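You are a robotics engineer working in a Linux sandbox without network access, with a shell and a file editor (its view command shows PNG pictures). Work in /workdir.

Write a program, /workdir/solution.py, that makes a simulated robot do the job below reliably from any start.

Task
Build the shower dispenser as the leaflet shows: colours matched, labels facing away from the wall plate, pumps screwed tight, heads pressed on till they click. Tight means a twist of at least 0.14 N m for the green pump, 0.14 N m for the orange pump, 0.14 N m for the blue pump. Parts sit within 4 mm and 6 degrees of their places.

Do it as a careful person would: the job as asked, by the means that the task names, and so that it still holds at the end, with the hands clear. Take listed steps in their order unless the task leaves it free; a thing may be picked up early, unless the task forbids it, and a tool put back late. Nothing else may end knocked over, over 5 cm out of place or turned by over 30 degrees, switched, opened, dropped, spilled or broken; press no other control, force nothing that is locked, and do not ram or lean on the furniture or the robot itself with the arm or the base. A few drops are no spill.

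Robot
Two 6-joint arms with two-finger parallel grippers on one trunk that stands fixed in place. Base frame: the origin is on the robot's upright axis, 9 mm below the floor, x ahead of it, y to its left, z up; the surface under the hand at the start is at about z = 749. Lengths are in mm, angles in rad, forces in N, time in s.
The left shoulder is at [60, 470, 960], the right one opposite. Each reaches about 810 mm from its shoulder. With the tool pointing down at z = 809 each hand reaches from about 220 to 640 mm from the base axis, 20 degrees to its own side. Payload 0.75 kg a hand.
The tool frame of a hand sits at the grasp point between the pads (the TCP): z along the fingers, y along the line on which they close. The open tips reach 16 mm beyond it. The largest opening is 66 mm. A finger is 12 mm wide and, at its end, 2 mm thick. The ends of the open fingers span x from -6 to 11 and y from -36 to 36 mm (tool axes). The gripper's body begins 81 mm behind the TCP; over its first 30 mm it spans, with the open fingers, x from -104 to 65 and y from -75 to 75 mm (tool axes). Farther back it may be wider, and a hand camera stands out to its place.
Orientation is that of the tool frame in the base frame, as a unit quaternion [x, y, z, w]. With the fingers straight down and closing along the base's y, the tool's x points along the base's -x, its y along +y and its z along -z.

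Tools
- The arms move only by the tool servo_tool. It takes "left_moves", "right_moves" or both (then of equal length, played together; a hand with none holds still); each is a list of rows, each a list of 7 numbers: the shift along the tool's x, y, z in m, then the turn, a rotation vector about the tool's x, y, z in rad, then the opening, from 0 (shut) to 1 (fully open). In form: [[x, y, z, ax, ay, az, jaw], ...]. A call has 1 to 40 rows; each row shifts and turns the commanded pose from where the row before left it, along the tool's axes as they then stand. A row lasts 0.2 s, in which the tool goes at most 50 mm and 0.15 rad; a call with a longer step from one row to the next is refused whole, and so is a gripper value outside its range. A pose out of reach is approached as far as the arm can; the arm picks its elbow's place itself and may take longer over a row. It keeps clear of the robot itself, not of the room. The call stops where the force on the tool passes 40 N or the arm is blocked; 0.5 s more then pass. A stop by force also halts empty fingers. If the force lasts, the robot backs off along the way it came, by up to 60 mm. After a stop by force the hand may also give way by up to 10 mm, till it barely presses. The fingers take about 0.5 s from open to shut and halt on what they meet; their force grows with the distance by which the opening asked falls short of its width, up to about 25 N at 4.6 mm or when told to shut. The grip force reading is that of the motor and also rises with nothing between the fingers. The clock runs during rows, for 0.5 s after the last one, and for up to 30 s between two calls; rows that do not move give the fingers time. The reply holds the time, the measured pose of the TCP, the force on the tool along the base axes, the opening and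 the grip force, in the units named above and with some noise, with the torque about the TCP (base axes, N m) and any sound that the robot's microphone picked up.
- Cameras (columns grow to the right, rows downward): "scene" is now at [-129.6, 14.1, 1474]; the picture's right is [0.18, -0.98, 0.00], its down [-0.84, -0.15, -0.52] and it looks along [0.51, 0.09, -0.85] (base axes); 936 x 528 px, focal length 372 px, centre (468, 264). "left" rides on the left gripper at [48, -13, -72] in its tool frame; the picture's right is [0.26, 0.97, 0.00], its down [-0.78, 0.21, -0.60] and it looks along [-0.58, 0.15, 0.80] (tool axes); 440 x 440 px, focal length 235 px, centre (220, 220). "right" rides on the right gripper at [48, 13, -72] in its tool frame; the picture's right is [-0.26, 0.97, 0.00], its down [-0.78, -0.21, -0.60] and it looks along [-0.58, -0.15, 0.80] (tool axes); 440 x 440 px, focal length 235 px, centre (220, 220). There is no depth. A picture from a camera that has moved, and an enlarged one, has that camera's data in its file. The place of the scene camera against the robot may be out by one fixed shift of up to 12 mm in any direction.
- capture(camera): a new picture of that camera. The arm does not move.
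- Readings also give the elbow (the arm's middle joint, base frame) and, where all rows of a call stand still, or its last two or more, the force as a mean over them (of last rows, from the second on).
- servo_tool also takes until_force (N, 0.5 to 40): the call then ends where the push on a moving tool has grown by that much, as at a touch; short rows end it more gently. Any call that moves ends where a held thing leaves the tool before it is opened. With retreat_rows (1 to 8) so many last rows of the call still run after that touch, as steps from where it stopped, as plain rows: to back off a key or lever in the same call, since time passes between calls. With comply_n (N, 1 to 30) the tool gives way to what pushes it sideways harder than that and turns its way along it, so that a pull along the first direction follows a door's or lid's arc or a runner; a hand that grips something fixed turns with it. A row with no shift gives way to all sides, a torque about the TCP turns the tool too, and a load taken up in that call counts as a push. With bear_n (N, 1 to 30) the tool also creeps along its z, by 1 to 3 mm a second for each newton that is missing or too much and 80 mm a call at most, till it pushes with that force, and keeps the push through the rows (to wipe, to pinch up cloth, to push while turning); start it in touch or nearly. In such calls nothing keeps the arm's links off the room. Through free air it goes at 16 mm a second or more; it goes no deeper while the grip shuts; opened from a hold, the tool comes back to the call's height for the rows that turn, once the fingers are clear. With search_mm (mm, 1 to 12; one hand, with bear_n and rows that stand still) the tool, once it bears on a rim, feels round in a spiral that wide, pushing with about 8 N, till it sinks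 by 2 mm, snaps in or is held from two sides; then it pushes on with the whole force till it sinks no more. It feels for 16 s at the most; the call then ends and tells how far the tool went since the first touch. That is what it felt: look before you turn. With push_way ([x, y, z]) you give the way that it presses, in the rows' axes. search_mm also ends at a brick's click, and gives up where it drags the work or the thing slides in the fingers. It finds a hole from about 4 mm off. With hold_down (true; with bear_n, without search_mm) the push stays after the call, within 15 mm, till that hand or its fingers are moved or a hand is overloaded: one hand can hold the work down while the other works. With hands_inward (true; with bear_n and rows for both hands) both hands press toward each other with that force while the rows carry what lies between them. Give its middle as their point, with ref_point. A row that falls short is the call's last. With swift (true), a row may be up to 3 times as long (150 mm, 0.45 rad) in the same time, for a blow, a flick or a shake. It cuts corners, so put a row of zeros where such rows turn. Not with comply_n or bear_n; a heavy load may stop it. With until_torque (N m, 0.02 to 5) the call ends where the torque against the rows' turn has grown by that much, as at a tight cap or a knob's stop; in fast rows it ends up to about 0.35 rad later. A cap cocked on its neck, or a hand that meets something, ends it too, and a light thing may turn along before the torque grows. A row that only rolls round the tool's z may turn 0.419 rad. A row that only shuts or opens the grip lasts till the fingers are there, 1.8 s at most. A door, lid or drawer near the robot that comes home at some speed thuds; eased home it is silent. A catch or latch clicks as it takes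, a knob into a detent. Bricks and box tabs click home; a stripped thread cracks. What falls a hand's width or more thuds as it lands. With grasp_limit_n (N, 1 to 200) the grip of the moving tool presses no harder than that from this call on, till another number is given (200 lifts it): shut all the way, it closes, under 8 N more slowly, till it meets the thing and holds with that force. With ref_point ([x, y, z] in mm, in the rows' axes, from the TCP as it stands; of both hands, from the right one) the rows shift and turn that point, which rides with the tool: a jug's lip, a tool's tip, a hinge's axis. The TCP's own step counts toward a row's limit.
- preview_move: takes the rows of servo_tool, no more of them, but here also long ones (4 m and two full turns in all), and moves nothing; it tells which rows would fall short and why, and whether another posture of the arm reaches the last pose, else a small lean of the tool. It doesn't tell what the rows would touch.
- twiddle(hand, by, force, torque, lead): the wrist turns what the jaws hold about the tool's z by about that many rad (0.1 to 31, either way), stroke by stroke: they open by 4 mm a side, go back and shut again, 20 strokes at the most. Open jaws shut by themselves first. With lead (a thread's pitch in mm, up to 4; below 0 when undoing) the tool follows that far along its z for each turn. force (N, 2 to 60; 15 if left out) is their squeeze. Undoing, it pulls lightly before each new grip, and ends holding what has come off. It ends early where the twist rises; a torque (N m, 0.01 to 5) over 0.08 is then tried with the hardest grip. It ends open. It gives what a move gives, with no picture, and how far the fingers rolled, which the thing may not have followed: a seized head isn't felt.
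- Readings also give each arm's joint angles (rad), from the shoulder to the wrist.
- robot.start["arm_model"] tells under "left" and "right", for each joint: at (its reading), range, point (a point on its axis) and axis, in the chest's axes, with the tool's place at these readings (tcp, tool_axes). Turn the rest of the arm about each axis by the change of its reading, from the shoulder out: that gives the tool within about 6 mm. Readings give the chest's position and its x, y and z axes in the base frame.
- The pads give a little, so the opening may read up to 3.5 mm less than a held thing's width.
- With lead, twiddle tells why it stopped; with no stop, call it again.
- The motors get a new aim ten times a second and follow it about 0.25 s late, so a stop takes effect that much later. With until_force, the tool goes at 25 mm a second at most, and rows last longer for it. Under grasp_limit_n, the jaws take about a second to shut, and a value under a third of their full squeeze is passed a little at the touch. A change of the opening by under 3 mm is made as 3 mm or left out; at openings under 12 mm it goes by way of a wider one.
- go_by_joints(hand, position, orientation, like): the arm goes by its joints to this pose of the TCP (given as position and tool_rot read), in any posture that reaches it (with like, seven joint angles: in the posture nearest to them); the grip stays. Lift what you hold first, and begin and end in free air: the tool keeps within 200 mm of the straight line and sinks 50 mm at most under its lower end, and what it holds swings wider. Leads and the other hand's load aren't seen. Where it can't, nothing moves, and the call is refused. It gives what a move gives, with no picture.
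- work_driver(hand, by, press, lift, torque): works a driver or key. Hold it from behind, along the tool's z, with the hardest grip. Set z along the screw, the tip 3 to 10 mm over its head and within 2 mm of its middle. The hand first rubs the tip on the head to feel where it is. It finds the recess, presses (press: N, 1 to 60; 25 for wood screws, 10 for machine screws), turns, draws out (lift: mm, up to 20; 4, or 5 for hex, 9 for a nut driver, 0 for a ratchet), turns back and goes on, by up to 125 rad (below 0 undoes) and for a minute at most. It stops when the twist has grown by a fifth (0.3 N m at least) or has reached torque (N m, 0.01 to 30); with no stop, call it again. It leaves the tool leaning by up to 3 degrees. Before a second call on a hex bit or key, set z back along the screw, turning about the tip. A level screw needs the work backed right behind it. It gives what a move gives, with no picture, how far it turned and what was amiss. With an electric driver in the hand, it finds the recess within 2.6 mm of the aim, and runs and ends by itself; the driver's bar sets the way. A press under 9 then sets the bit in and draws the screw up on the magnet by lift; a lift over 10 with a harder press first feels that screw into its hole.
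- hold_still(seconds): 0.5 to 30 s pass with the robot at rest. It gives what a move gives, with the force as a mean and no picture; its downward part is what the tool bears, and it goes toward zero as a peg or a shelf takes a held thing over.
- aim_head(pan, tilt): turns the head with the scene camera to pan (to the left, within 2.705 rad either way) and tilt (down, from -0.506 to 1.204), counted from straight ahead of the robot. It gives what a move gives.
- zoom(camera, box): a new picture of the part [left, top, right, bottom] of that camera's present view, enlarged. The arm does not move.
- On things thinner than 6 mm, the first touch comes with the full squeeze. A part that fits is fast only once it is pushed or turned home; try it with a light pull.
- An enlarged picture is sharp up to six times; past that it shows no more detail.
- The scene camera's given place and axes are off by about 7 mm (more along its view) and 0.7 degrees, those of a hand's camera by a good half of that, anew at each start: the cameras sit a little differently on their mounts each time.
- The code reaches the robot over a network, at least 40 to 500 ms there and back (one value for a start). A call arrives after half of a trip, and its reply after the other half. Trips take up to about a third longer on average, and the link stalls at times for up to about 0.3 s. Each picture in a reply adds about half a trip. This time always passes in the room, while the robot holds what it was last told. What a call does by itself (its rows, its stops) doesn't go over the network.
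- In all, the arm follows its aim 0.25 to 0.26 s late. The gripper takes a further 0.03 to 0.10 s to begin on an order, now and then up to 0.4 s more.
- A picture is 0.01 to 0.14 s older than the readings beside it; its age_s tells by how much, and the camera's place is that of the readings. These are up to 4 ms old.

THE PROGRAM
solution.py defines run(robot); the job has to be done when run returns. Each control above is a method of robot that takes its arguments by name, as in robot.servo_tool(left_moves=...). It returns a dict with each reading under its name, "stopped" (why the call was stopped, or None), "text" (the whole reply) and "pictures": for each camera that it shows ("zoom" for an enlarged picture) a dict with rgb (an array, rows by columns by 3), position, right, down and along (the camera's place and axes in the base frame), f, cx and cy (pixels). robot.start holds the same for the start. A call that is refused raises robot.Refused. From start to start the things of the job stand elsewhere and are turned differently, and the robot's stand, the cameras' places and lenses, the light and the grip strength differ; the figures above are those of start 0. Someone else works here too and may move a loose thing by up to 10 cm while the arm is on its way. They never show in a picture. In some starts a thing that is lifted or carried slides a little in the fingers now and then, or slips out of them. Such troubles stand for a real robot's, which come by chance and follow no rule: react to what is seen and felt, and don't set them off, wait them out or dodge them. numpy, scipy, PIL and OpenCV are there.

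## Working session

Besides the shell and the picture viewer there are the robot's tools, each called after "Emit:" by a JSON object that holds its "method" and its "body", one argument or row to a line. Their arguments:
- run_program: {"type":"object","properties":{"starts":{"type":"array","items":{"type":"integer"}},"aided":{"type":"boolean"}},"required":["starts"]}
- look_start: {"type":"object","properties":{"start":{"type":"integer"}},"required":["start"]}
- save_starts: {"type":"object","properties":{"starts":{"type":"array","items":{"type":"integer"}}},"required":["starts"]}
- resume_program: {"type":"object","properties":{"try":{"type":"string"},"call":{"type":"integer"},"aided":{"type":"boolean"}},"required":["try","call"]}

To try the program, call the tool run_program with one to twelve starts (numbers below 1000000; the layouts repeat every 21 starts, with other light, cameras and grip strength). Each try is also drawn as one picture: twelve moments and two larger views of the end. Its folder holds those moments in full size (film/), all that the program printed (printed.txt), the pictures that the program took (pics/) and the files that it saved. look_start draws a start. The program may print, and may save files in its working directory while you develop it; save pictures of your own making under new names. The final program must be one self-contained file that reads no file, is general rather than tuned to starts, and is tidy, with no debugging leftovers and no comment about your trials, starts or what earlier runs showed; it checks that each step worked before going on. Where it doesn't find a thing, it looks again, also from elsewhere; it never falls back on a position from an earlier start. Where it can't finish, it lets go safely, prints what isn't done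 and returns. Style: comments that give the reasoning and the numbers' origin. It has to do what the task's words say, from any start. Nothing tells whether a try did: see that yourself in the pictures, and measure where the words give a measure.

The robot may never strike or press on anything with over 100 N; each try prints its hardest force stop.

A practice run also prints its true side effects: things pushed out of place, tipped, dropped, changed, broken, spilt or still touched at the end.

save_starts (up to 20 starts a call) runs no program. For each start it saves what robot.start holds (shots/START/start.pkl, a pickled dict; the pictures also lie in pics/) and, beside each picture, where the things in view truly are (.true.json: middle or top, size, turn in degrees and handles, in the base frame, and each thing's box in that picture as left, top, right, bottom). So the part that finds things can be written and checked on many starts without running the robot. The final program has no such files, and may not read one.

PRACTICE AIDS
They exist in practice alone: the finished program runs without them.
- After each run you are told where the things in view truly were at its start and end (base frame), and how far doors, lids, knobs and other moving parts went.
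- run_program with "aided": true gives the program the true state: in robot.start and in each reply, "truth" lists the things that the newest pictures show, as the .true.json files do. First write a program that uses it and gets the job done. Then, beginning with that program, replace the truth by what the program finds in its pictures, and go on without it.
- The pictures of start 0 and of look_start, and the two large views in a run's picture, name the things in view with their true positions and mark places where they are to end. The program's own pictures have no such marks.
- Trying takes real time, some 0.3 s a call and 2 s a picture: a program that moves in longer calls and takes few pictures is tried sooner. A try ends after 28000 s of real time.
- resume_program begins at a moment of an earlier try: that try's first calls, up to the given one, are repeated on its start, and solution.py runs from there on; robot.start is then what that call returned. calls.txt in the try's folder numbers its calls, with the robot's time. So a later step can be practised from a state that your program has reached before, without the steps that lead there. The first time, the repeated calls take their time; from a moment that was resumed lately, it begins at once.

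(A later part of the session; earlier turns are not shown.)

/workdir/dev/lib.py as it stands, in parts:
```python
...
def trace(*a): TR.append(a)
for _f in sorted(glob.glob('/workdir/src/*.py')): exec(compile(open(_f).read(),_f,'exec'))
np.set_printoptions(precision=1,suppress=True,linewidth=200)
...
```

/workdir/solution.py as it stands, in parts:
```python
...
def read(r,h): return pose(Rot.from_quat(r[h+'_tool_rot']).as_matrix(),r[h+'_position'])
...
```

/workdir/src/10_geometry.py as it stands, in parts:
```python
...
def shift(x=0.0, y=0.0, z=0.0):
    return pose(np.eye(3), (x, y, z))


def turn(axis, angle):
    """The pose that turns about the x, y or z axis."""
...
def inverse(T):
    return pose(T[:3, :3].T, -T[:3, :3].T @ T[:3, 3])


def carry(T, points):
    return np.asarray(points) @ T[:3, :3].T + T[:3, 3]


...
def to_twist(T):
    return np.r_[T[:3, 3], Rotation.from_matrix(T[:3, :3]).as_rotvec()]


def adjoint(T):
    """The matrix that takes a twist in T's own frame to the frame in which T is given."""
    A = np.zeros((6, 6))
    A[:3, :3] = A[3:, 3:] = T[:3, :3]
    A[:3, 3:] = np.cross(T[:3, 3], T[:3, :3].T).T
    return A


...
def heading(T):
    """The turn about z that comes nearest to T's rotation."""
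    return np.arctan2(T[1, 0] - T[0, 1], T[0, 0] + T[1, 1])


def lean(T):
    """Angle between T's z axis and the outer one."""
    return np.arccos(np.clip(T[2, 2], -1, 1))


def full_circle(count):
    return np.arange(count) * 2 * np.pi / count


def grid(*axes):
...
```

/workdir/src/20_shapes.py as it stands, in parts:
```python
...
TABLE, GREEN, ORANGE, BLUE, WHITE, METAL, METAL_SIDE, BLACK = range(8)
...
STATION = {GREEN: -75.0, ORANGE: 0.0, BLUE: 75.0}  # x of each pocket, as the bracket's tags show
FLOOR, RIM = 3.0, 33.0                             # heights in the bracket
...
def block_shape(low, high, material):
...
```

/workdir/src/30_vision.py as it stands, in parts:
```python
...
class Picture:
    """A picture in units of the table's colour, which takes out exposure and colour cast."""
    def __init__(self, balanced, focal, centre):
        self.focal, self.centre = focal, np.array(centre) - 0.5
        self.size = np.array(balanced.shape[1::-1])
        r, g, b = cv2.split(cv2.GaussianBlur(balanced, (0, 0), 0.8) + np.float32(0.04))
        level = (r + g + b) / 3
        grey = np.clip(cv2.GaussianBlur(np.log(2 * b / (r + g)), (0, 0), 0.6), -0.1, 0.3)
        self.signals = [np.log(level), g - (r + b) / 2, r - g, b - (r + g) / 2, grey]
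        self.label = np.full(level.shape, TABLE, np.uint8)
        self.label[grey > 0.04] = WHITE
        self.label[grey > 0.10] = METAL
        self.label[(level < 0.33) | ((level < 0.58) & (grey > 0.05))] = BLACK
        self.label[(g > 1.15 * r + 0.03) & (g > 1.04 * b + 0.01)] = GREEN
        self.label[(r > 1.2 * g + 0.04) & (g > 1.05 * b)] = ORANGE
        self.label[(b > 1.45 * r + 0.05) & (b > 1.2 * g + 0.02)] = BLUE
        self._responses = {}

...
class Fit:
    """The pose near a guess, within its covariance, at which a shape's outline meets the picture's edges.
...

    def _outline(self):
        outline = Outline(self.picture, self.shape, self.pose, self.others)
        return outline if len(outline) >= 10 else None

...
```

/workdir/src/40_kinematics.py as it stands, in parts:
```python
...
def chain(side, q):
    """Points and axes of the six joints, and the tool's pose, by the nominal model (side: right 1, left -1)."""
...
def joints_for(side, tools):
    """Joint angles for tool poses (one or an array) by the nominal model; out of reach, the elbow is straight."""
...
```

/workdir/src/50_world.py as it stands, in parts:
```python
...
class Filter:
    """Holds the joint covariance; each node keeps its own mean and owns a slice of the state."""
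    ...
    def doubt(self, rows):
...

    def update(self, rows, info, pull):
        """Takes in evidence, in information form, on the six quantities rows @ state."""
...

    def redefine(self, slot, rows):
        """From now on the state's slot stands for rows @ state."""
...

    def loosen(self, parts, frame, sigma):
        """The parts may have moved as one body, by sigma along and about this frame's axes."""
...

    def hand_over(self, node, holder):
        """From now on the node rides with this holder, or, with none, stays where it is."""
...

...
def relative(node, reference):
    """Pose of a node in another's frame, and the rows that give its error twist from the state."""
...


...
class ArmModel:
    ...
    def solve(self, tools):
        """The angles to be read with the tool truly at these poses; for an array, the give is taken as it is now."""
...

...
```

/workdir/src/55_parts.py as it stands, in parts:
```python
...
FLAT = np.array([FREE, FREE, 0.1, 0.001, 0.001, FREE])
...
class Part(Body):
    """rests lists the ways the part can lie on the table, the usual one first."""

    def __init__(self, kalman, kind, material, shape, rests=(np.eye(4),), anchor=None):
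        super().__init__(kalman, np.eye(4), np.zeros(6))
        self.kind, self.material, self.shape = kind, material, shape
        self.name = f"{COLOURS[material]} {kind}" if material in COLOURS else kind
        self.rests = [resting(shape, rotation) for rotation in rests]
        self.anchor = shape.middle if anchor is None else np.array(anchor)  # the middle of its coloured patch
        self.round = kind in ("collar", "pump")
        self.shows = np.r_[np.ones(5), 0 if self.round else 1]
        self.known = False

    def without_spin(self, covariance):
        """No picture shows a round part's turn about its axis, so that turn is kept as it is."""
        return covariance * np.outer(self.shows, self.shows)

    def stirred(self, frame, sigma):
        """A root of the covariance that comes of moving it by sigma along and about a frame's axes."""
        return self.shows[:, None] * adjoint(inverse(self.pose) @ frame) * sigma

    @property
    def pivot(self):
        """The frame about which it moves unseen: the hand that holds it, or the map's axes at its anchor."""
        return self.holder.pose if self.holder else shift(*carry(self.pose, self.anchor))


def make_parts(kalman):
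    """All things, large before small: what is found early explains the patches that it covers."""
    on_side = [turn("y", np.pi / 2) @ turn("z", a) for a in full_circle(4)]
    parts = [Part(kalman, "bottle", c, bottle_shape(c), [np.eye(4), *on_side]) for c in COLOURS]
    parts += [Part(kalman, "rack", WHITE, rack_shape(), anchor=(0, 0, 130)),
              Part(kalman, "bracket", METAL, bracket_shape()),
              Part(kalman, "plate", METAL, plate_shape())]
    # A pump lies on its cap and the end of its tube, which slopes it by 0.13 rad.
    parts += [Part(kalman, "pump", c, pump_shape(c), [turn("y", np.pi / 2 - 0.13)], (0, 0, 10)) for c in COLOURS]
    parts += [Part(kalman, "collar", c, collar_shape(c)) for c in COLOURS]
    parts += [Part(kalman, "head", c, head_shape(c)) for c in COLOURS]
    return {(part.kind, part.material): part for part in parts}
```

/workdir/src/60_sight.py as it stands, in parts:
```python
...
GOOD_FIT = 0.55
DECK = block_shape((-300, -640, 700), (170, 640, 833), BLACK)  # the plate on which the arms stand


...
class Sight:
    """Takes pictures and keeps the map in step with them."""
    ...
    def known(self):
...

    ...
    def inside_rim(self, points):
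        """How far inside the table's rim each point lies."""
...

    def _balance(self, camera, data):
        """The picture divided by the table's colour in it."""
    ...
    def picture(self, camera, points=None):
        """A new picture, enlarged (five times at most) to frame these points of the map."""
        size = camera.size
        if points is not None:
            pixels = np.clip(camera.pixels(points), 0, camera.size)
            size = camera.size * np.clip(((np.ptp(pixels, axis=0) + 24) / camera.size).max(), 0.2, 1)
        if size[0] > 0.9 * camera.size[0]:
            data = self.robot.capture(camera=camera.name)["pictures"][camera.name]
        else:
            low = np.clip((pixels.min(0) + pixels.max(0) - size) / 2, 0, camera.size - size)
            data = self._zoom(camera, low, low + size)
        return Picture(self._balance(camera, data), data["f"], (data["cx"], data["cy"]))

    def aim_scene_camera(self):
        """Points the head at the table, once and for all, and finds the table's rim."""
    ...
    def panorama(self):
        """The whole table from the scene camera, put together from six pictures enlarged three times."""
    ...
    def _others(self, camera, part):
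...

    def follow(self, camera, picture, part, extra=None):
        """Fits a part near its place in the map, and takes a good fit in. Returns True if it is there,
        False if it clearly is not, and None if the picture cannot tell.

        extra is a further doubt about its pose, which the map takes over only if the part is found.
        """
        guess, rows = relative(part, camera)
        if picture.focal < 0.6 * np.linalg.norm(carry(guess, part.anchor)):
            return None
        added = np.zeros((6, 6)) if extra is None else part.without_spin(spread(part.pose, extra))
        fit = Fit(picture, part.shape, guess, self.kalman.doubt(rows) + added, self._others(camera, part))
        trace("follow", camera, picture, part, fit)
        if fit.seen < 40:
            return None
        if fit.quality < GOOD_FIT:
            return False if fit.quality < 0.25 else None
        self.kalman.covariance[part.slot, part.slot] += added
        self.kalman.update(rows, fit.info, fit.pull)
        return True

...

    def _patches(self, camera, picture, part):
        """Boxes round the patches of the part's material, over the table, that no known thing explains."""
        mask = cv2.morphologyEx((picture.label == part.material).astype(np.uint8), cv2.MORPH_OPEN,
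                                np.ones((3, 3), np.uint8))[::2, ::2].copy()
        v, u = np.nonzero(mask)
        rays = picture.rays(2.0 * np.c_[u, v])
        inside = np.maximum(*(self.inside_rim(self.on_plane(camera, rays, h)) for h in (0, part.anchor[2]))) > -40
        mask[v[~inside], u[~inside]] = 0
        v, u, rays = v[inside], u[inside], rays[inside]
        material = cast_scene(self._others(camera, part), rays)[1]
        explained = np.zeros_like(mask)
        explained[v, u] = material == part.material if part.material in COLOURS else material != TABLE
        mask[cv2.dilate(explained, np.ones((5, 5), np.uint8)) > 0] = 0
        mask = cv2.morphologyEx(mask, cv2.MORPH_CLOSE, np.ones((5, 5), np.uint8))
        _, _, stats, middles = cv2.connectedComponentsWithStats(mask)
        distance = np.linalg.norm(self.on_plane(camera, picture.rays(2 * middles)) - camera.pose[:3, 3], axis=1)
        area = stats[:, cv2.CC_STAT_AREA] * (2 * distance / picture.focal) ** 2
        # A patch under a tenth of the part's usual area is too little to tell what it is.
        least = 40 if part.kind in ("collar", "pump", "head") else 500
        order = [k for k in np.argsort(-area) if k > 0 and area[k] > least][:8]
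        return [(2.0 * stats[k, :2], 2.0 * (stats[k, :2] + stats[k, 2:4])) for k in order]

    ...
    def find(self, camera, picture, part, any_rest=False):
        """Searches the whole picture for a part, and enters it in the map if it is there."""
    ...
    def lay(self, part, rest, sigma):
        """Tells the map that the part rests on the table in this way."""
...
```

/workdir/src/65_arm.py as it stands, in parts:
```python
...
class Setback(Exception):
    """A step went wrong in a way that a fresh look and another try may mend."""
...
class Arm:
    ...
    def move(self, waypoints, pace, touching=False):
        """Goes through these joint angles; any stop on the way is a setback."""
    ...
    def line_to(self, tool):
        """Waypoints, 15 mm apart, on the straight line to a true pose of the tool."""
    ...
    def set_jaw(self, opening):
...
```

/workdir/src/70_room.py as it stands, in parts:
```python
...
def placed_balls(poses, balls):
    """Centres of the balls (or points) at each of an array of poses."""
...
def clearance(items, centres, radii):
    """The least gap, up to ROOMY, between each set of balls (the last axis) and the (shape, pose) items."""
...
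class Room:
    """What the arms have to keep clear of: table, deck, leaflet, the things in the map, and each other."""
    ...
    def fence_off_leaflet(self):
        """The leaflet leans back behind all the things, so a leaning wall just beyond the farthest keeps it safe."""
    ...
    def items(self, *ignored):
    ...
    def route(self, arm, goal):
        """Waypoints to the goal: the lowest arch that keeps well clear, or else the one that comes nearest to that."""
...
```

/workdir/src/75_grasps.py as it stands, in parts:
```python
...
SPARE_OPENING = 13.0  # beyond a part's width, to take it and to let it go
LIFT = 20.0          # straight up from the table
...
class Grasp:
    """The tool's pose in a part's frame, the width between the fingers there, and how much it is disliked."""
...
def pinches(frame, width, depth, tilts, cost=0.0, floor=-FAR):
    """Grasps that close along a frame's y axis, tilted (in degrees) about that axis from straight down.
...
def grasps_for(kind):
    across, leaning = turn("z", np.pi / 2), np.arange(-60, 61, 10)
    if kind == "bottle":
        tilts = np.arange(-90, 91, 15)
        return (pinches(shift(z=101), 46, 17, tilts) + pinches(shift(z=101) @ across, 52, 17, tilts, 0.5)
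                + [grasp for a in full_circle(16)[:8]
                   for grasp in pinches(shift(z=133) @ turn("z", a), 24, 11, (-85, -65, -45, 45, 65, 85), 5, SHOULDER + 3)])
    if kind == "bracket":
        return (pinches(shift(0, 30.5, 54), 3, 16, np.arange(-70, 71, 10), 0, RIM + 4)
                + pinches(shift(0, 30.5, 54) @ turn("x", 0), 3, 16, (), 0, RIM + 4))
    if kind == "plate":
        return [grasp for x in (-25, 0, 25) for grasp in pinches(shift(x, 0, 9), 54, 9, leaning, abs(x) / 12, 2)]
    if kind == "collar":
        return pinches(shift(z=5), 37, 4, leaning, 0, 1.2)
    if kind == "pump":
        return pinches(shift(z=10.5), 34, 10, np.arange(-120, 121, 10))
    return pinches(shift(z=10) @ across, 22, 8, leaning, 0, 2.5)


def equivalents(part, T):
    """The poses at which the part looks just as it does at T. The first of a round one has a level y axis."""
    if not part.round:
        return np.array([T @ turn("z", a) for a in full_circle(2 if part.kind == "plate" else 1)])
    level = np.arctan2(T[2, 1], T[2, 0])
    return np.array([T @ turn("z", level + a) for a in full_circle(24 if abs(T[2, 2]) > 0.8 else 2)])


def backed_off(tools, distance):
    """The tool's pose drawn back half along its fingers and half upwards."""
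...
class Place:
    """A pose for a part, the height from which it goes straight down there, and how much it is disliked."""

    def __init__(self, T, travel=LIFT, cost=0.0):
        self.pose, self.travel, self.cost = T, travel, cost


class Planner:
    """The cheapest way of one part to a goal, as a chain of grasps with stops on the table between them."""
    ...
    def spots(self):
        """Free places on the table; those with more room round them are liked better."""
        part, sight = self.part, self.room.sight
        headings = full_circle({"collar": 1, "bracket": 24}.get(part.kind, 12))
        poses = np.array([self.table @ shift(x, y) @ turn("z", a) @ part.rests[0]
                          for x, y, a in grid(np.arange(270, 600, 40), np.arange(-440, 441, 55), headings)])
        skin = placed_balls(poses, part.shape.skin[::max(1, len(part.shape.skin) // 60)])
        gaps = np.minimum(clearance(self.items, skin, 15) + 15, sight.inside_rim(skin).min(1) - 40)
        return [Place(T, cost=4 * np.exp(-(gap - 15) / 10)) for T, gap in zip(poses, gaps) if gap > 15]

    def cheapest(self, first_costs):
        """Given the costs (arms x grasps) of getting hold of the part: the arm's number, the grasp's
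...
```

View /workdir/pics/m.png

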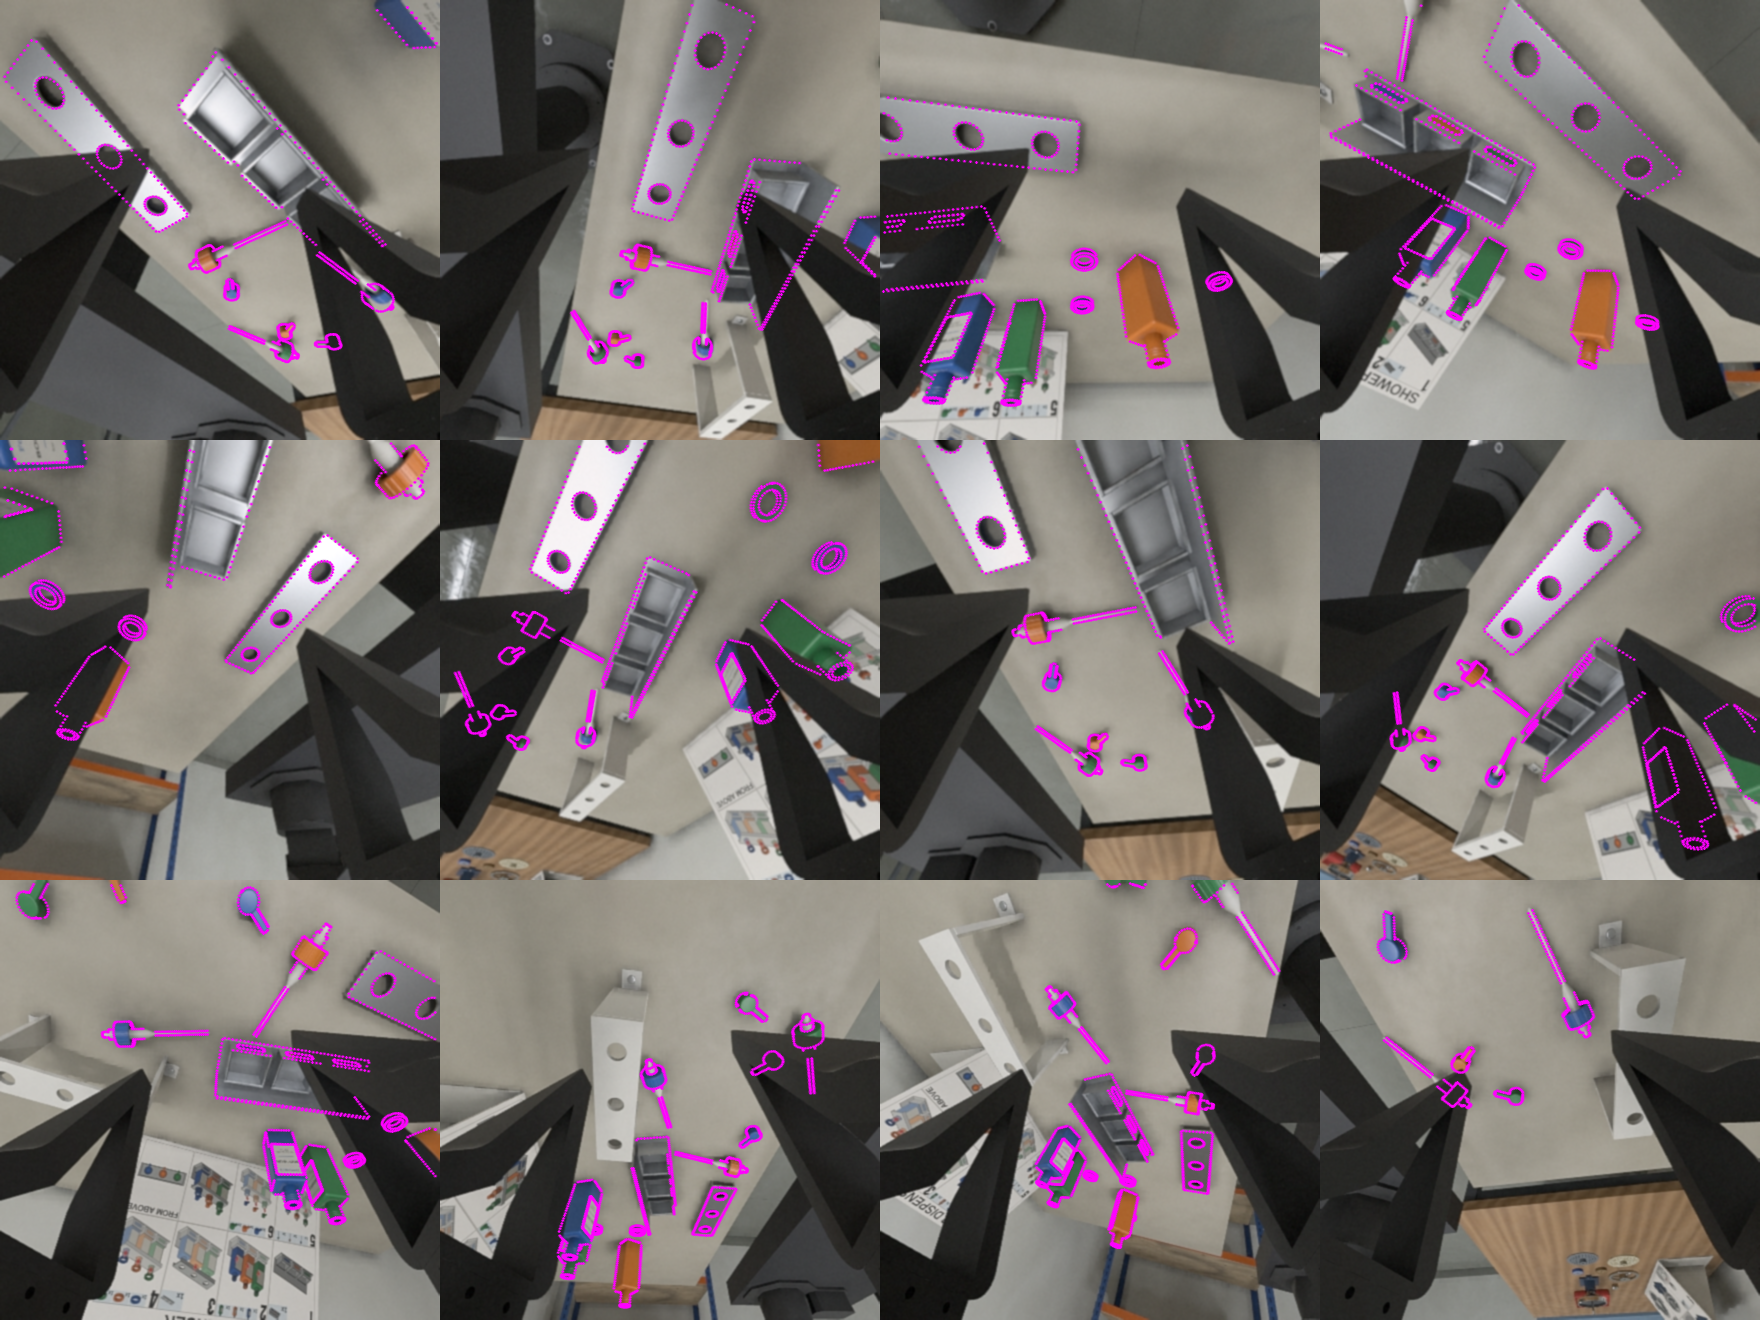

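```bash
cd /workdir && python3 - <<'E'
p='/workdir/src/60_sight.py'; s=open(p).read()
a=s.index('    def follow(self'); b=s.index('    def _patches')
s=s[:a]+'''    def follow(self, camera, picture, part, stirs=(STILL, MOVED)):
        """Fits a part near its place in the map, and takes a good fit in. Returns True if it is there,
        False if it clearly is not, and None if the picture cannot tell.

        stirs are ever wider doubts about how far it has moved; the map takes over the first that explains it.
        """
        guess, rows = relative(part, camera)
        if picture.focal < 0.7 * np.linalg.norm(carry(guess, part.anchor)):
            return None
        others, missing = self._others(camera, part), True
        for sigma in stirs:
            root = part.stirred(part.pivot, sigma)
            fit = Fit(picture, part.shape, guess, self.kalman.doubt(rows) + root @ root.T, others)
            trace("follow", camera, picture, part, fit)
            if fit.seen < 40:
                return None
            if fit.quality > GOOD_FIT and fit.surprise < 22:  # chance leaves one fit in a thousand above 22
                self.kalman.covariance[part.slot, part.slot] += root @ root.T
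                self.kalman.update(rows, fit.info, fit.pull)
                return True
            missing &= fit.quality < 0.3
        return False if missing else None

'''+s[b:]
s=s.replace('''DECK = block_shape((-300, -640, 700), (170, 640, 833), BLACK)  # the plate on which the arms stand
''','''DECK = block_shape((-300, -640, 700), (185, 640, 833), BLACK)  # the plate on which the arms stand
LEAFLET = block_shape((0, -450, 0), (150, 300, 310), WHITE)
# How far a thing may have moved since it was last seen: untouched, touched, shoved, and in the fingers.
STILL = np.array([0.15, 0.15, 0.03, 3e-4, 3e-4, 0.001])
TOUCHED = np.array([2.5, 2.5, 0.1, 0.002, 0.002, 0.05])
MOVED = np.array([10, 10, 0.3, 0.005, 0.005, 0.2])
GRIPPED = np.array([1.5, 1, 1.5, 0.02, 0.04, 0.02])
SLIPPED = np.array([5, 3, 7, 0.06, 0.25, 0.1])
''')
s=s.replace('''        return Picture(self._balance(camera, data), data["f"], (data["cx"], data["cy"]))

    def aim''','''        picture = Picture(self._balance(camera, data), data["f"], (data["cx"], data["cy"]))
        trace("picture", camera, picture)
        return picture

    def aim''')
open(p,'w').write(s)
p='/workdir/src/30_vision.py'; s=open(p).read()
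s=s.replace('''    def _outline(self):''','''    @property
    def surprise(self):
        """The squared distance from the guess, in standard deviations."""
        return self.twist @ np.linalg.solve(self.covariance, self.twist)

    def _outline(self):''')
s=s.replace('''        self.focal, self.centre = focal, np.array(centre) - 0.5
''','''        self.focal, self.centre = focal, np.array(centre) - 0.5
        trace("raw", self, balanced, focal, centre)
''')
open(p,'w').write(s)
p='/workdir/src/20_shapes.py'; s=open(p).read()
s=s.replace('124)','114)').replace('130)','120)')
open(p,'w').write(s)
p='/workdir/src/55_parts.py'; s=open(p).read()
s=s.replace('(0, 0, 130)','(0, 0, 120)')
open(p,'w').write(s)
p='/workdir/src/75_grasps.py'; s=open(p).read()
s=s.replace('''        return (pinches(shift(0, 30.5, 54), 3, 16, np.arange(-70, 71, 10), 0, RIM + 4)
                + pinches(shift(0, 30.5, 54) @ turn("x", 0), 3, 16, (), 0, RIM + 4))''','''        return pinches(shift(0, 30.5, 54), 3, 16, np.arange(-70, 71, 10), 0, RIM + 4)''')
s=s.replace('''    """The poses at which the part looks just as it does at T. The first of a round one has a level y axis."""''','''    """The poses at which the part looks just as it does at T, keeping a round part's y axis level."""''')
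s=s.replace('''    level = np.arctan2(T[2, 1], T[2, 0])
    return np.array([T @ turn("z", level + a) for a in full_circle(24 if abs(T[2, 2]) > 0.8 else 2)])''','''    row, count = (0, 24) if abs(T[2, 2]) > 0.97 else (2, 2)
    return np.array([T @ turn("z", np.arctan2(T[row, 1], T[row, 0]) + a) for a in full_circle(count)])''')
s=s.replace('''    """A pose for a part, the height from which it goes straight down there, and how much it is disliked."""

    def __init__(self, T, travel=LIFT, cost=0.0):
        self.pose, self.travel, self.cost = T, travel, cost
''','''    """A pose for a part on some base, the height from which it goes straight down there, and a dislike."""

    def __init__(self, base, local, travel=LIFT, cost=0.0):
        self.base, self.local, self.travel, self.cost = base, local, travel, cost

    @property
    def pose(self):
        return self.base.pose @ self.local
''')
s=s.replace('''        poses = np.array([self.table @ shift(x, y)''','''        poses = np.array([shift(x, y)''').replace('''placed_balls(poses, part.shape.skin[''','''placed_balls(self.table @ poses, part.shape.skin[''').replace('Place(T, cost=4','Place(sight.table, T, cost=4')
open(p,'w').write(s)
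E
cat > src/80_handler.py <<'E'

# ---------------------------------------------------------------------------------------------
# Finding, taking and putting parts
# ---------------------------------------------------------------------------------------------

READY = 75.0  # the hand looks at a part from this far back before it takes it, and after it has let go


def facing(arm, waist, radius, height, tilt=0.0, swing=0.0, roll=0.0):
    """Joint angles with the tool at a radius from the shoulder, tilted outwards from straight down."""
    tool = (shift(60, -470 * arm.side, height) @ turn("z", arm.side * waist) @ shift(x=radius)
            @ turn("z", arm.side * swing) @ turn("y", np.pi - tilt) @ turn("z", arm.side * roll))
    return joints_for(arm.side, tool)


class Handler:
    """Finds parts, takes them and puts them down, one arm at a time."""

    def __init__(self, robot):
        self.robot, self.kalman = robot, Filter()
        self.sight = Sight(robot, self.kalman)
        self.parts, self.table = self.sight.parts, self.sight.table
        self.arms = [Arm(robot, self.kalman, name) for name in ("left", "right")]
        self.room = Room(self.sight, self.arms)

    def park(self, arm):
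        """Takes the arm out to its own side, clear of the work and of the scene camera's view."""
        parked = facing(arm, -0.62, 295, 1060)
        if abs(arm.q - parked)[:3].max() > 0.1:
            arm.move(self.room.route(arm, parked), FAST)

    def travel(self, arm, q):
        for other in self.arms:
            if other is not arm:
                self.park(other)
        arm.move(self.room.route(arm, np.clip(q, JOINT_LOW, JOINT_HIGH)), FAST)

    def settle(self, arm, tool, within=0.7, point=(0, 0, 0)):
        """Moves straight to a pose, and corrects until a point of the tool is that close across the table."""
        for _ in range(4):
            arm.move(arm.line_to(tool), SLOW)
            miss = carry(arm.model.pose, point) - carry(tool, point)
            if np.linalg.norm(miss * (1, 1, 0.4), axis=-1).max() < within:
                break

    def look(self, arm, touched=(), close_on=None):
        """Brings the map up to date with a picture from the hand. Returns it, and the verdict on each part."""
        picture = self.sight.picture(arm.camera, close_on)
        verdicts = {}
        for part in sorted(self.sight.known(), key=lambda part: part in touched):
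            stirs = (GRIPPED, SLIPPED) if part.holder else (TOUCHED if part in touched else STILL, MOVED)
            verdicts[part] = self.sight.follow(arm.camera, picture, part, stirs)
        trace("look", self, arm, verdicts)
        return picture, verdicts

    def survey(self):
        """Looks the whole table over with the scene camera, for parts that are new or have moved."""
        for arm in self.arms:
            self.park(arm)
        sight = self.sight
        if sight.scene is None:
            sight.aim_scene_camera()
        picture = sight.panorama()
        verdicts = {part: part.known and sight.follow(sight.scene, picture, part) for part in self.parts.values()}
        # A part that is half hidden is found once the thing in front of it is in the map.
        for part in 2 * list(self.parts.values()):
            if not verdicts[part] and sight.find(sight.scene, picture, part):
                verdicts[part] = True
        for part, verdict in verdicts.items():
            part.known = verdict is not False
        trace("look", self, None, verdicts)

    def calibrate(self, arm):
        """Looks at the table in five unlike postures, which sorts out the errors of the arm and its camera."""
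        height = self.table.pose[2, 3] + 215
        for waist, radius, tilt, swing, roll in ((0.2, 340, 0, 0, -0.3), (0.95, 430, 0.25, -0.9, 1.3),
                                                 (0.7, 520, 0, 0, 2.6), (0.6, 590, 0.55, 0.8, -0.4),
                                                 (0.15, 470, 0.1, 0, -1.9)):
            self.travel(arm, facing(arm, waist, radius, height, tilt, swing, roll))
            picture, _ = self.look(arm)
            for part in self.parts.values():
                if not part.known:
                    self.sight.find(arm.camera, picture, part)

    def confirm(self, arm, part):
        """Looks for the part where the hand expects it, and failing that all over the picture."""
        picture, verdicts = self.look(arm, [part])
        if verdicts[part] or self.look(arm, [part], carry(part.pose, part.shape.corners * 1.5))[1][part]:
            return True
        if not self.sight.find(arm.camera, picture, part, any_rest=True):
            raise Setback(f"the {part.name} is not where it was")
        return False

    def pick(self, part, goals, travel=LIFT):
        """Takes the part with the arm and grasp that best get it to one of the goals, and lifts it."""
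        seen = False
        for _ in range(6):
            planner = Planner(self.room, part, goals, grasps_for(part.kind))
            poses = equivalents(part, part.pose)
            tools = poses[:, None] @ planner.tools
            costs = planner.costs(Place(part, np.eye(4), travel))
            # Once the hand is there, it keeps its grasp unless another is much better.
            costs += [(2 if seen else 0.2) * np.linalg.norm(arm.model.solve(backed_off(tools, READY)) - arm.q, axis=-1)
                      for arm in self.arms]
            number, choice, _ = planner.cheapest(costs.min(1))
            arm, grasp, spin = self.arms[number], planner.grasps[choice], costs[number, :, choice].argmin()
            tool = tools[spin, choice]
            ready = np.clip(arm.model.solve(backed_off(tool, READY)), JOINT_LOW, JOINT_HIGH)
            trace("plan", self, part, arm, grasp, tool, costs[number, spin, choice])
            if seen and abs(ready - arm.q).max() < 0.15:
                break
            arm.jaw = FULL_OPENING
            self.travel(arm, ready)
            seen = self.confirm(arm, part)
        else:
            raise Setback(f"the {part.name} does not keep still")

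        self.kalman.redefine(part.slot, adjoint(inverse(poses[spin]) @ part.pose) @ part.rows)
        part.local = poses[spin]
        arm.jaw = grasp.opening
        self.settle(arm, backed_off(tool, 36 if part.kind in ("bottle", "bracket") else 24), 2)
        arm.move(arm.line_to(backed_off(tool, 8)), SLOW)
        arm.move(arm.line_to(tool), CREEP, touching=True)
        arm.set_jaw(0)
        trace("gripped", self, part, arm, grasp)
        if not max(grasp.width - 5, 0.3) < arm.opening < grasp.width + 3:
            arm.set_jaw(grasp.opening)
            arm.move(arm.line_to(backed_off(tool, READY)), SLOW)
            raise Setback(f"the fingers missed the {part.name}")
        self.kalman.hand_over(part, arm.model)
        self.kalman.loosen([part], part.pivot, GRIPPED)
        arm.held = part
        arm.move(arm.line_to(shift(z=travel + 15) @ tool), SLOW)
        self.check_grip(arm)
        return arm

    def check_grip(self, arm, touched=(), close_on=None):
        """Sees how the part sits in the fingers, and that it still does."""
        verdicts = self.look(arm, touched, close_on)[1]
        if verdicts[arm.held] is False:
            raise Setback(f"the {arm.held.name} has slipped")
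        return verdicts

    def bring(self, part, goals, travel=LIFT):
        """Gets the part to just above one of the goals. Returns the arm that holds it, and the place."""
        for _ in range(5):
            arm = self.pick(part, goals, travel)
            number, held = self.arms.index(arm), Grasp(inverse(part.local), arm.opening, 0)
            planner = Planner(self.room, part, goals, [held, *grasps_for(part.kind)])
            first_costs = np.full((2, len(planner.grasps)), np.inf)
            first_costs[number, 0] = 0
            chosen = planner.cheapest(first_costs)[2]
            wanted = equivalents(part, chosen.pose)[planner.costs(chosen)[number, :, 0].argmin()]
            place = Place(chosen.base, inverse(chosen.base.pose) @ wanted, chosen.travel)
            trace("bring", self, part, arm, place, chosen in goals)
            self.travel(arm, arm.model.solve(self.above(arm, place, place.travel + 25)))
            if chosen in goals:
                return arm, place
            self.set_down(arm, place)
            travel = LIFT
        raise Setback(f"the {part.name} gets no nearer to its place")

    @staticmethod
    def above(arm, place, height):
        """The tool's pose with its load this high above a place."""
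        return shift(z=height) @ place.pose @ inverse(arm.held.local)

    def set_down(self, arm, place):
        """Stands the held part on the table."""
        part = arm.held
        self.check_grip(arm)
        self.settle(arm, self.above(arm, place, 10), 2, carry(part.local, part.shape.corners))
        arm.move(arm.line_to(self.above(arm, place, -1)), CREEP, touching=True)
        self.release(arm)
        self.sight.lay(part, part.rests[0], FLAT)
        self.withdraw(arm)
        self.confirm(arm, part)

    def release(self, arm):
        part, arm.held = arm.held, None
        self.kalman.hand_over(part, None)
        self.kalman.loosen([part], part.pivot, [1.5, 1.5, 3, 0.04, 0.04, 0.03])
        arm.set_jaw(arm.opening + SPARE_OPENING)

    @staticmethod
    def withdraw(arm):
        arm.move(arm.line_to(backed_off(arm.model.pose, READY)), SLOW)
E
cat > src/90_job.py <<'E'

# ---------------------------------------------------------------------------------------------
# The job
# ---------------------------------------------------------------------------------------------

class Builder(Handler):

    def work_places(self):
        """Places for the bracket at which one hand can point straight down over every pocket."""
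        bracket = self.parts["bracket", METAL]
        poses = np.array([shift(x, y) @ turn("z", a)
                          for x, y, a in grid(np.arange(280, 560, 20), np.arange(-440, 441, 20), full_circle(24))])
        pockets = placed_balls(poses, np.array([(x, 0, 0) for x in STATION.values()]))
        radii = np.array([np.linalg.norm(pockets - (60, y, 0), axis=-1) for y in (470, -470)])
        near, far = radii.max(2).min(0), radii.max(2).max(0)
        keep = (near < 500) & (radii.min((0, 2)) > 300)
        poses, cost = poses[keep], (np.maximum(far - 700, 0) / 40)[keep]
        skin = placed_balls(self.table.pose @ poses, grid(np.linspace(-118, 118, 9), (-32, 0, 32), (10,)))
        gaps = np.minimum(clearance(self.room.items(bracket), skin, 25) + 25, self.sight.inside_rim(skin).min(1) - 40)
        cost = cost + 8 * np.exp(-(gaps - 20) / 15)
        return [Place(self.table, poses[k], cost=cost[k]) for k in np.argsort(cost)[:20] if gaps[k] > 15]

    def build(self):
        self.survey()
        self.room.fence_off_leaflet()
        for arm in self.arms[::-1]:
            self.calibrate(arm)
        trace("stage", self, "calibrated")
        bracket = self.parts["bracket", METAL]
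        self.set_down(*self.bring(bracket, self.work_places()))
        trace("stage", self, "bracket")
        for colour, x in STATION.items():
            bottle = self.parts["bottle", colour]
            arm, place = self.bring(bottle, [Place(bracket, shift(x, -1, FLOOR), 35)])
            self.check_grip(arm, [bracket])
            foot = carry(bottle.local, bottle.shape.corners[::2])
            self.settle(arm, self.above(arm, place, 38), 1, foot)
            arm.move(arm.line_to(self.above(arm, place, -1)), CREEP, touching=True)
            self.release(arm)
            self.withdraw(arm)
            self.look(arm, [bottle, bracket])
            trace("stage", self, bottle.name)


def run(robot):
    Builder(robot).build()
E
cat > dev/hook.py <<'E'

# ---- dev hooks ----
import pickle, time, traceback, os
np.set_printoptions(precision=1, suppress=True, linewidth=200)
_D = dict(calls=0, pics=0, log=[], fits=[], truth={}, t=0, fl=[])
_COL = {'shampoo':1,'conditioner':2,'body':3,'green':1,'orange':2,'blue':3,'dispenser':METAL,'neck':METAL}
_F = None
def say(*a):
    global _F
    if _F is None: _F = open('trace.txt', 'w', buffering=1)
    print('%3d %5.0f' % (_D['calls'], _D['t']), *a, file=_F)
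def _deg(v): return np.r_[v[:3], np.degrees(v[3:])]
def _nm(p): return (p.name[0] if p.material <= 3 else '') + p.kind[:2]
class _Logged:
    def __init__(s, robot): s._r = robot; s.start = robot.start; s.Refused = robot.Refused
    def __getstate__(s): return {'x': 1}
    def __setstate__(s, d): pass
    def __getattr__(s, n):
        if n.startswith('_'): raise AttributeError(n)
        def f(**k):
            _D['calls'] += 1
            r = getattr(s._r, n)(**k); _D['t'] = r.get('t', _D['t'])
            for t in r.get('truth', []) or []:
                w = t['name'].split()
                if w[-1] != 'leaflet': _D['truth'][w[-1], _COL[w[0]]] = dict(t, call=_D['calls'])
            _D['log'].append((n, k, {a: b for a, b in r.items() if a != 'pictures'}))
            extra = [l for l in r['text'].split('\n') if not l.startswith(('t:', 'left_', 'right_', 'chest', 'head pan', 'left joints', 'right joints'))]
            if n not in ('capture', 'zoom') and (extra or r['stopped']): say('   <', n, r['stopped'], extra)
            return r
        return f
def trace(kind, *a):
    if kind == 'raw':
        pic, bal, f, c = a; pic.id = '%03d' % _D['calls']; os.makedirs('bal', exist_ok=True)
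        cv2.imwrite('bal/%s.png' % pic.id, np.clip(bal * 120 + .5, 0, 255).astype(np.uint8), [cv2.IMWRITE_PNG_COMPRESSION, 1]); pic.args = (f, c)
    elif kind in ('follow', 'found'):
        cam, pic, part, fit = a
        if fit.seen > 0:
            names = {id(p.shape): k for k, p in _D['H'].parts.items()}
            _D['fits'].append(dict(kind=kind, pic=pic.id, args=pic.args, cam=cam.name, part=(part.kind, part.material), guess=fit.guess, cov=fit.covariance, pose=fit.pose, held=part.holder is not None,
                quality=fit.quality, seen=fit.seen, surprise=fit.surprise, campose=cam.pose, q=cam.holder.q if cam.holder else None, others=[(names.get(id(s)), T) for s, T in fit.others]))
            if fit.seen > 40: _D['fl'].append('%s%s:%.2f' % ('+' if kind == 'found' else '', _nm(part), fit.quality) + ('!%.0f' % fit.surprise if fit.surprise > 12 else ''))
    elif kind == 'look':
        H, arm, v = a
        say('  look', arm.name[0] if arm else 's', ' '.join(_D['fl']), *(['LOST', [_nm(p) for p in v if v[p] is False]] if False in v.values() else []), *(['in hand', _deg(to_twist(inverse(_D['G']) @ inverse(arm.held.local)))] if arm and arm.held else [])); _D['fl'].clear()
    elif kind == 'play':
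        arm, q, r, touching = a; qr = np.delete(r[arm.name + '_joint angles'], 2); A = chain(arm.side, q)[2]; B = chain(arm.side, qr)[2]
        _D['log'][-1][2].update(want=q, aim=arm.aim.copy(), way=arm.way.copy(), touching=touching)
        say('    mv', arm.name[0], 'T' if touching else ' ', B[:3, 3].round(0), 'miss', B[:3, 3] - A[:3, 3], ((qr - q) * 1e3).round().astype(int), 'F', np.round(r[arm.name + '_ft_force']).astype(int), 'op', r[arm.name + '_opening'])
    elif kind == 'plan':
        H, part, arm, g, tool, c = a
        say(' plan', part.name, arm.name, 'w', g.width, 'at', tool[:3, 3], 'tilt %.0f' % np.degrees(np.pi - lean(tool)), 'q', arm.model.solve(tool), 'cost %.1f' % c)
    elif kind == 'gripped':
        H, part, arm, g = a; _D['G'] = g.tool; say(' gripped', part.name, arm.opening, 'of', g.width, 'force', arm.reply[arm.name + '_gripper_force'])
    elif kind == 'bring':
        H, part, arm, place, goal = a; say(' bring', part.name, 'GOAL' if goal else 'relay', place.pose[:3, 3], '%.0f' % np.degrees(heading(place.pose)))
    elif kind == 'stage':
        H, name = a; say('STAGE', name, 'cpu %.0f' % time.process_time()); 
        try: pickle.dump(_dump(H), open('state_%03d.pkl' % _D['calls'], 'wb'))
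        except Exception as e: say('no state', e)
    elif kind == 'say': say(' ', *a)
def _dump(o, memo=None):
    import io
    class P(pickle.Pickler):
        def persistent_id(s, x):
            if isinstance(x, _Logged): return 'robot'
            if isinstance(x, type) and globals().get(x.__name__) is x and x.__name__ != 'Rotation': return x.__name__
            for n in ('DECK', 'LEAFLET'):
                if x is globals()[n]: return n
    b = io.BytesIO(); P(b).dump(o); return b.getvalue()
def _load(path, robot):
    import io
    class U(pickle.Unpickler):
        def persistent_load(s, n): return robot if n == 'robot' else globals()[n]
    return U(io.BytesIO(pickle.load(open(path, 'rb')))).load()
_init = Handler.__init__
def _init2(s, robot): _D['H'] = s; _init(s, robot)
Handler.__init__ = _init2
_run = run
def run(robot):
    robot = _Logged(robot)
    try: (globals().get('experiment') or _run)(robot)
    except Exception: say(traceback.format_exc()); print(traceback.format_exc()[-700:])
    finally: pickle.dump(dict(log=_D['log'], fits=_D['fits']), open('log.pkl', 'wb'))
E
cat > dev/build.py <<'E'
"""build.py [final | experiment-file]"""
import sys,glob,re
s=''.join(open(f).read().rstrip('\n')+'\n\n' for f in sorted(glob.glob('/workdir/src/*.py')))
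s=re.sub(r'\n{4,}','\n\n\n',s).rstrip('\n')+'\n'
if sys.argv[1:]==['final']:
    s=re.sub(r'^ *trace\(.*\)\n','',s,flags=re.M)
else:
    s+=open('/workdir/dev/hook.py').read()
    for f in sys.argv[1:]: s+=open(f).read()
compile(s,'solution.py','exec'); open('/workdir/solution.py','w').write(s); print(len(s.split('\n')),'lines')
E
python3 dev/build.py
```

```text
1761 lines
```

Emit:
{"method": "run_program", "body": {
  "starts": [0,1],
  "aided": true
}}

```text
start 0: the program ran to its end; ended at 240 s after 122 calls; force stops 0; side effects: none; picture: runs/008_start0/film.png
truly, at the start (base frame, mm): dispenser bracket middle [467.0, 45.0, 784.0], turned -80.0 degrees; shampoo bottle middle [637.0, 193.0, 822.0], turned 9.0 degrees; green collar middle [504.0, 285.0, 754.0], turned -119.0 degrees; conditioner bottle middle [523.0, 372.0, 822.0], turned 148.0 degrees; orange collar middle [550.0, 521.0, 754.0], turned 156.0 degrees; body wash bottle middle [620.0, 100.0, 822.0], turned -71.0 degrees; blue collar middle [622.0, 287.0, 754.0], turned -38.0 degrees; neck plate middle [323.0, 163.0, 757.0], turned -93.0 degrees; green pump middle [266.0, -256.0, 761.0], turned -169.0 degrees; green pump head middle [370.0, -319.0, 758.0], turned -121.0 degrees; orange pump middle [364.0, -23.0, 761.0], turned -8.0 degrees; orange pump head middle [326.0, -242.0, 758.0], turned 128.0 degrees; blue pump middle [478.0, -169.0, 761.0], turned 177.0 degrees; blue pump head middle [306.0, -92.0, 758.0], turned 150.0 degrees
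truly, at the end (base frame, mm): dispenser bracket middle [423.0, 189.0, 784.0], turned 88.0 degrees; shampoo bottle middle [423.0, 114.0, 826.0], turned 89.0 degrees; green collar middle [504.0, 285.0, 754.0], turned -119.0 degrees; conditioner bottle middle [425.0, 190.0, 826.0], turned 87.0 degrees; orange collar middle [550.0, 521.0, 754.0], turned 156.0 degrees; body wash bottle middle [427.0, 264.0, 826.0], turned 88.0 degrees; blue collar middle [622.0, 287.0, 754.0], turned -38.0 degrees; neck plate middle [323.0, 163.0, 757.0], turned -93.0 degrees; green pump middle [266.0, -256.0, 761.0], turned -169.0 degrees; green pump head middle [370.0, -319.0, 758.0], turned -121.0 degrees; orange pump middle [364.0, -26.0, 761.0], turned -75.0 degrees; orange pump head middle [326.0, -242.0, 758.0], turned 128.0 degrees; blue pump middle [478.0, -169.0, 761.0], turned 177.0 degrees; blue pump head middle [306.0, -92.0, 758.0], turned 150.0 degrees; dispenser leaflet middle [803.0, 48.0, 882.0], turned -92.0 degrees

start 1: the program ran to its end; ended at 67 s after 33 calls; force stops 0; side effects: none; picture: runs/008_start1/film.png
truly, at the start (base frame, mm): dispenser bracket middle [586.0, -101.0, 776.0], turned 116.0 degrees; shampoo bottle middle [566.0, 360.0, 813.0], turned -20.0 degrees; green collar middle [632.0, 240.0, 745.0], turned -168.0 degrees; conditioner bottle middle [548.0, 80.0, 813.0], turned 163.0 degrees; orange collar middle [399.0, 301.0, 745.0], turned -175.0 degrees; body wash bottle middle [451.0, 124.0, 813.0], turned -92.0 degrees; blue collar middle [309.0, 330.0, 745.0], turned 23.0 degrees; neck plate middle [304.0, 81.0, 749.0], turned -86.0 degrees; green pump middle [375.0, -308.0, 752.0], turned 152.0 degrees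; green pump head middle [465.0, -212.0, 750.0], turned -39.0 degrees; orange pump middle [365.0, -185.0, 753.0], turned -89.0 degrees; orange pump head middle [455.0, -275.0, 750.0], turned 73.0 degrees; blue pump middle [330.0, -366.0, 752.0], turned 133.0 degrees; blue pump head middle [406.0, -26.0, 750.0], turned 151.0 degrees; dispenser leaflet middle [789.0, -147.0, 873.0], turned -88.0 degrees
truly, at the end (base frame, mm): dispenser bracket middle [586.0, -101.0, 776.0], turned 116.0 degrees; shampoo bottle middle [566.0, 360.0, 813.0], turned -20.0 degrees; green collar middle [632.0, 240.0, 745.0], turned -168.0 degrees; conditioner bottle middle [548.0, 80.0, 813.0], turned 163.0 degrees; orange collar middle [399.0, 301.0, 745.0], turned -175.0 degrees; body wash bottle middle [451.0, 124.0, 813.0], turned -92.0 degrees; blue collar middle [309.0, 330.0, 745.0], turned 23.0 degrees; neck plate middle [304.0, 81.0, 749.0], turned -86.0 degrees; green pump middle [375.0, -308.0, 752.0], turned 152.0 degrees; green pump head middle [465.0, -212.0, 750.0], turned -39.0 degrees; orange pump middle [365.0, -185.0, 753.0], turned -89.0 degrees; orange pump head middle [455.0, -275.0, 750.0], turned 73.0 degrees; blue pump middle [330.0, -366.0, 752.0], turned 133.0 degrees; blue pump head middle [406.0, -26.0, 750.0], turned 151.0 degrees
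~~~~~~~~~~~~~~~~~~~~~~~~~~~^^^^^^^
  File "solution.py", line 1677, in run
    Builder(robot).build()
    ~~~~~~~~~~~~~~~~~~~~^^
  File "solution.py", line 1661, in build
    self.set_down(*self.bring(bracket, self.work_places()))
                   ~~~~~~~~~~^^^^^^^^^^^^^^^^^^^^^^^^^^^^^
  File "solution.py", line 1590, in bring
    arm = self.pick(part, goals, travel)
  File "solution.py", line 1548, in pick
    number, choice, _ = planner.cheapest(costs.min(1))
                        ~~~~~~~~~~~~~~~~^^^^^^^^^^^^^^
  File "solution.py", line 1412, in cheapest
    raise Setback(f"no grasp takes the {self.part.name} to its place")
<run_path>.Setback: no grasp takes the bracket to its place
```

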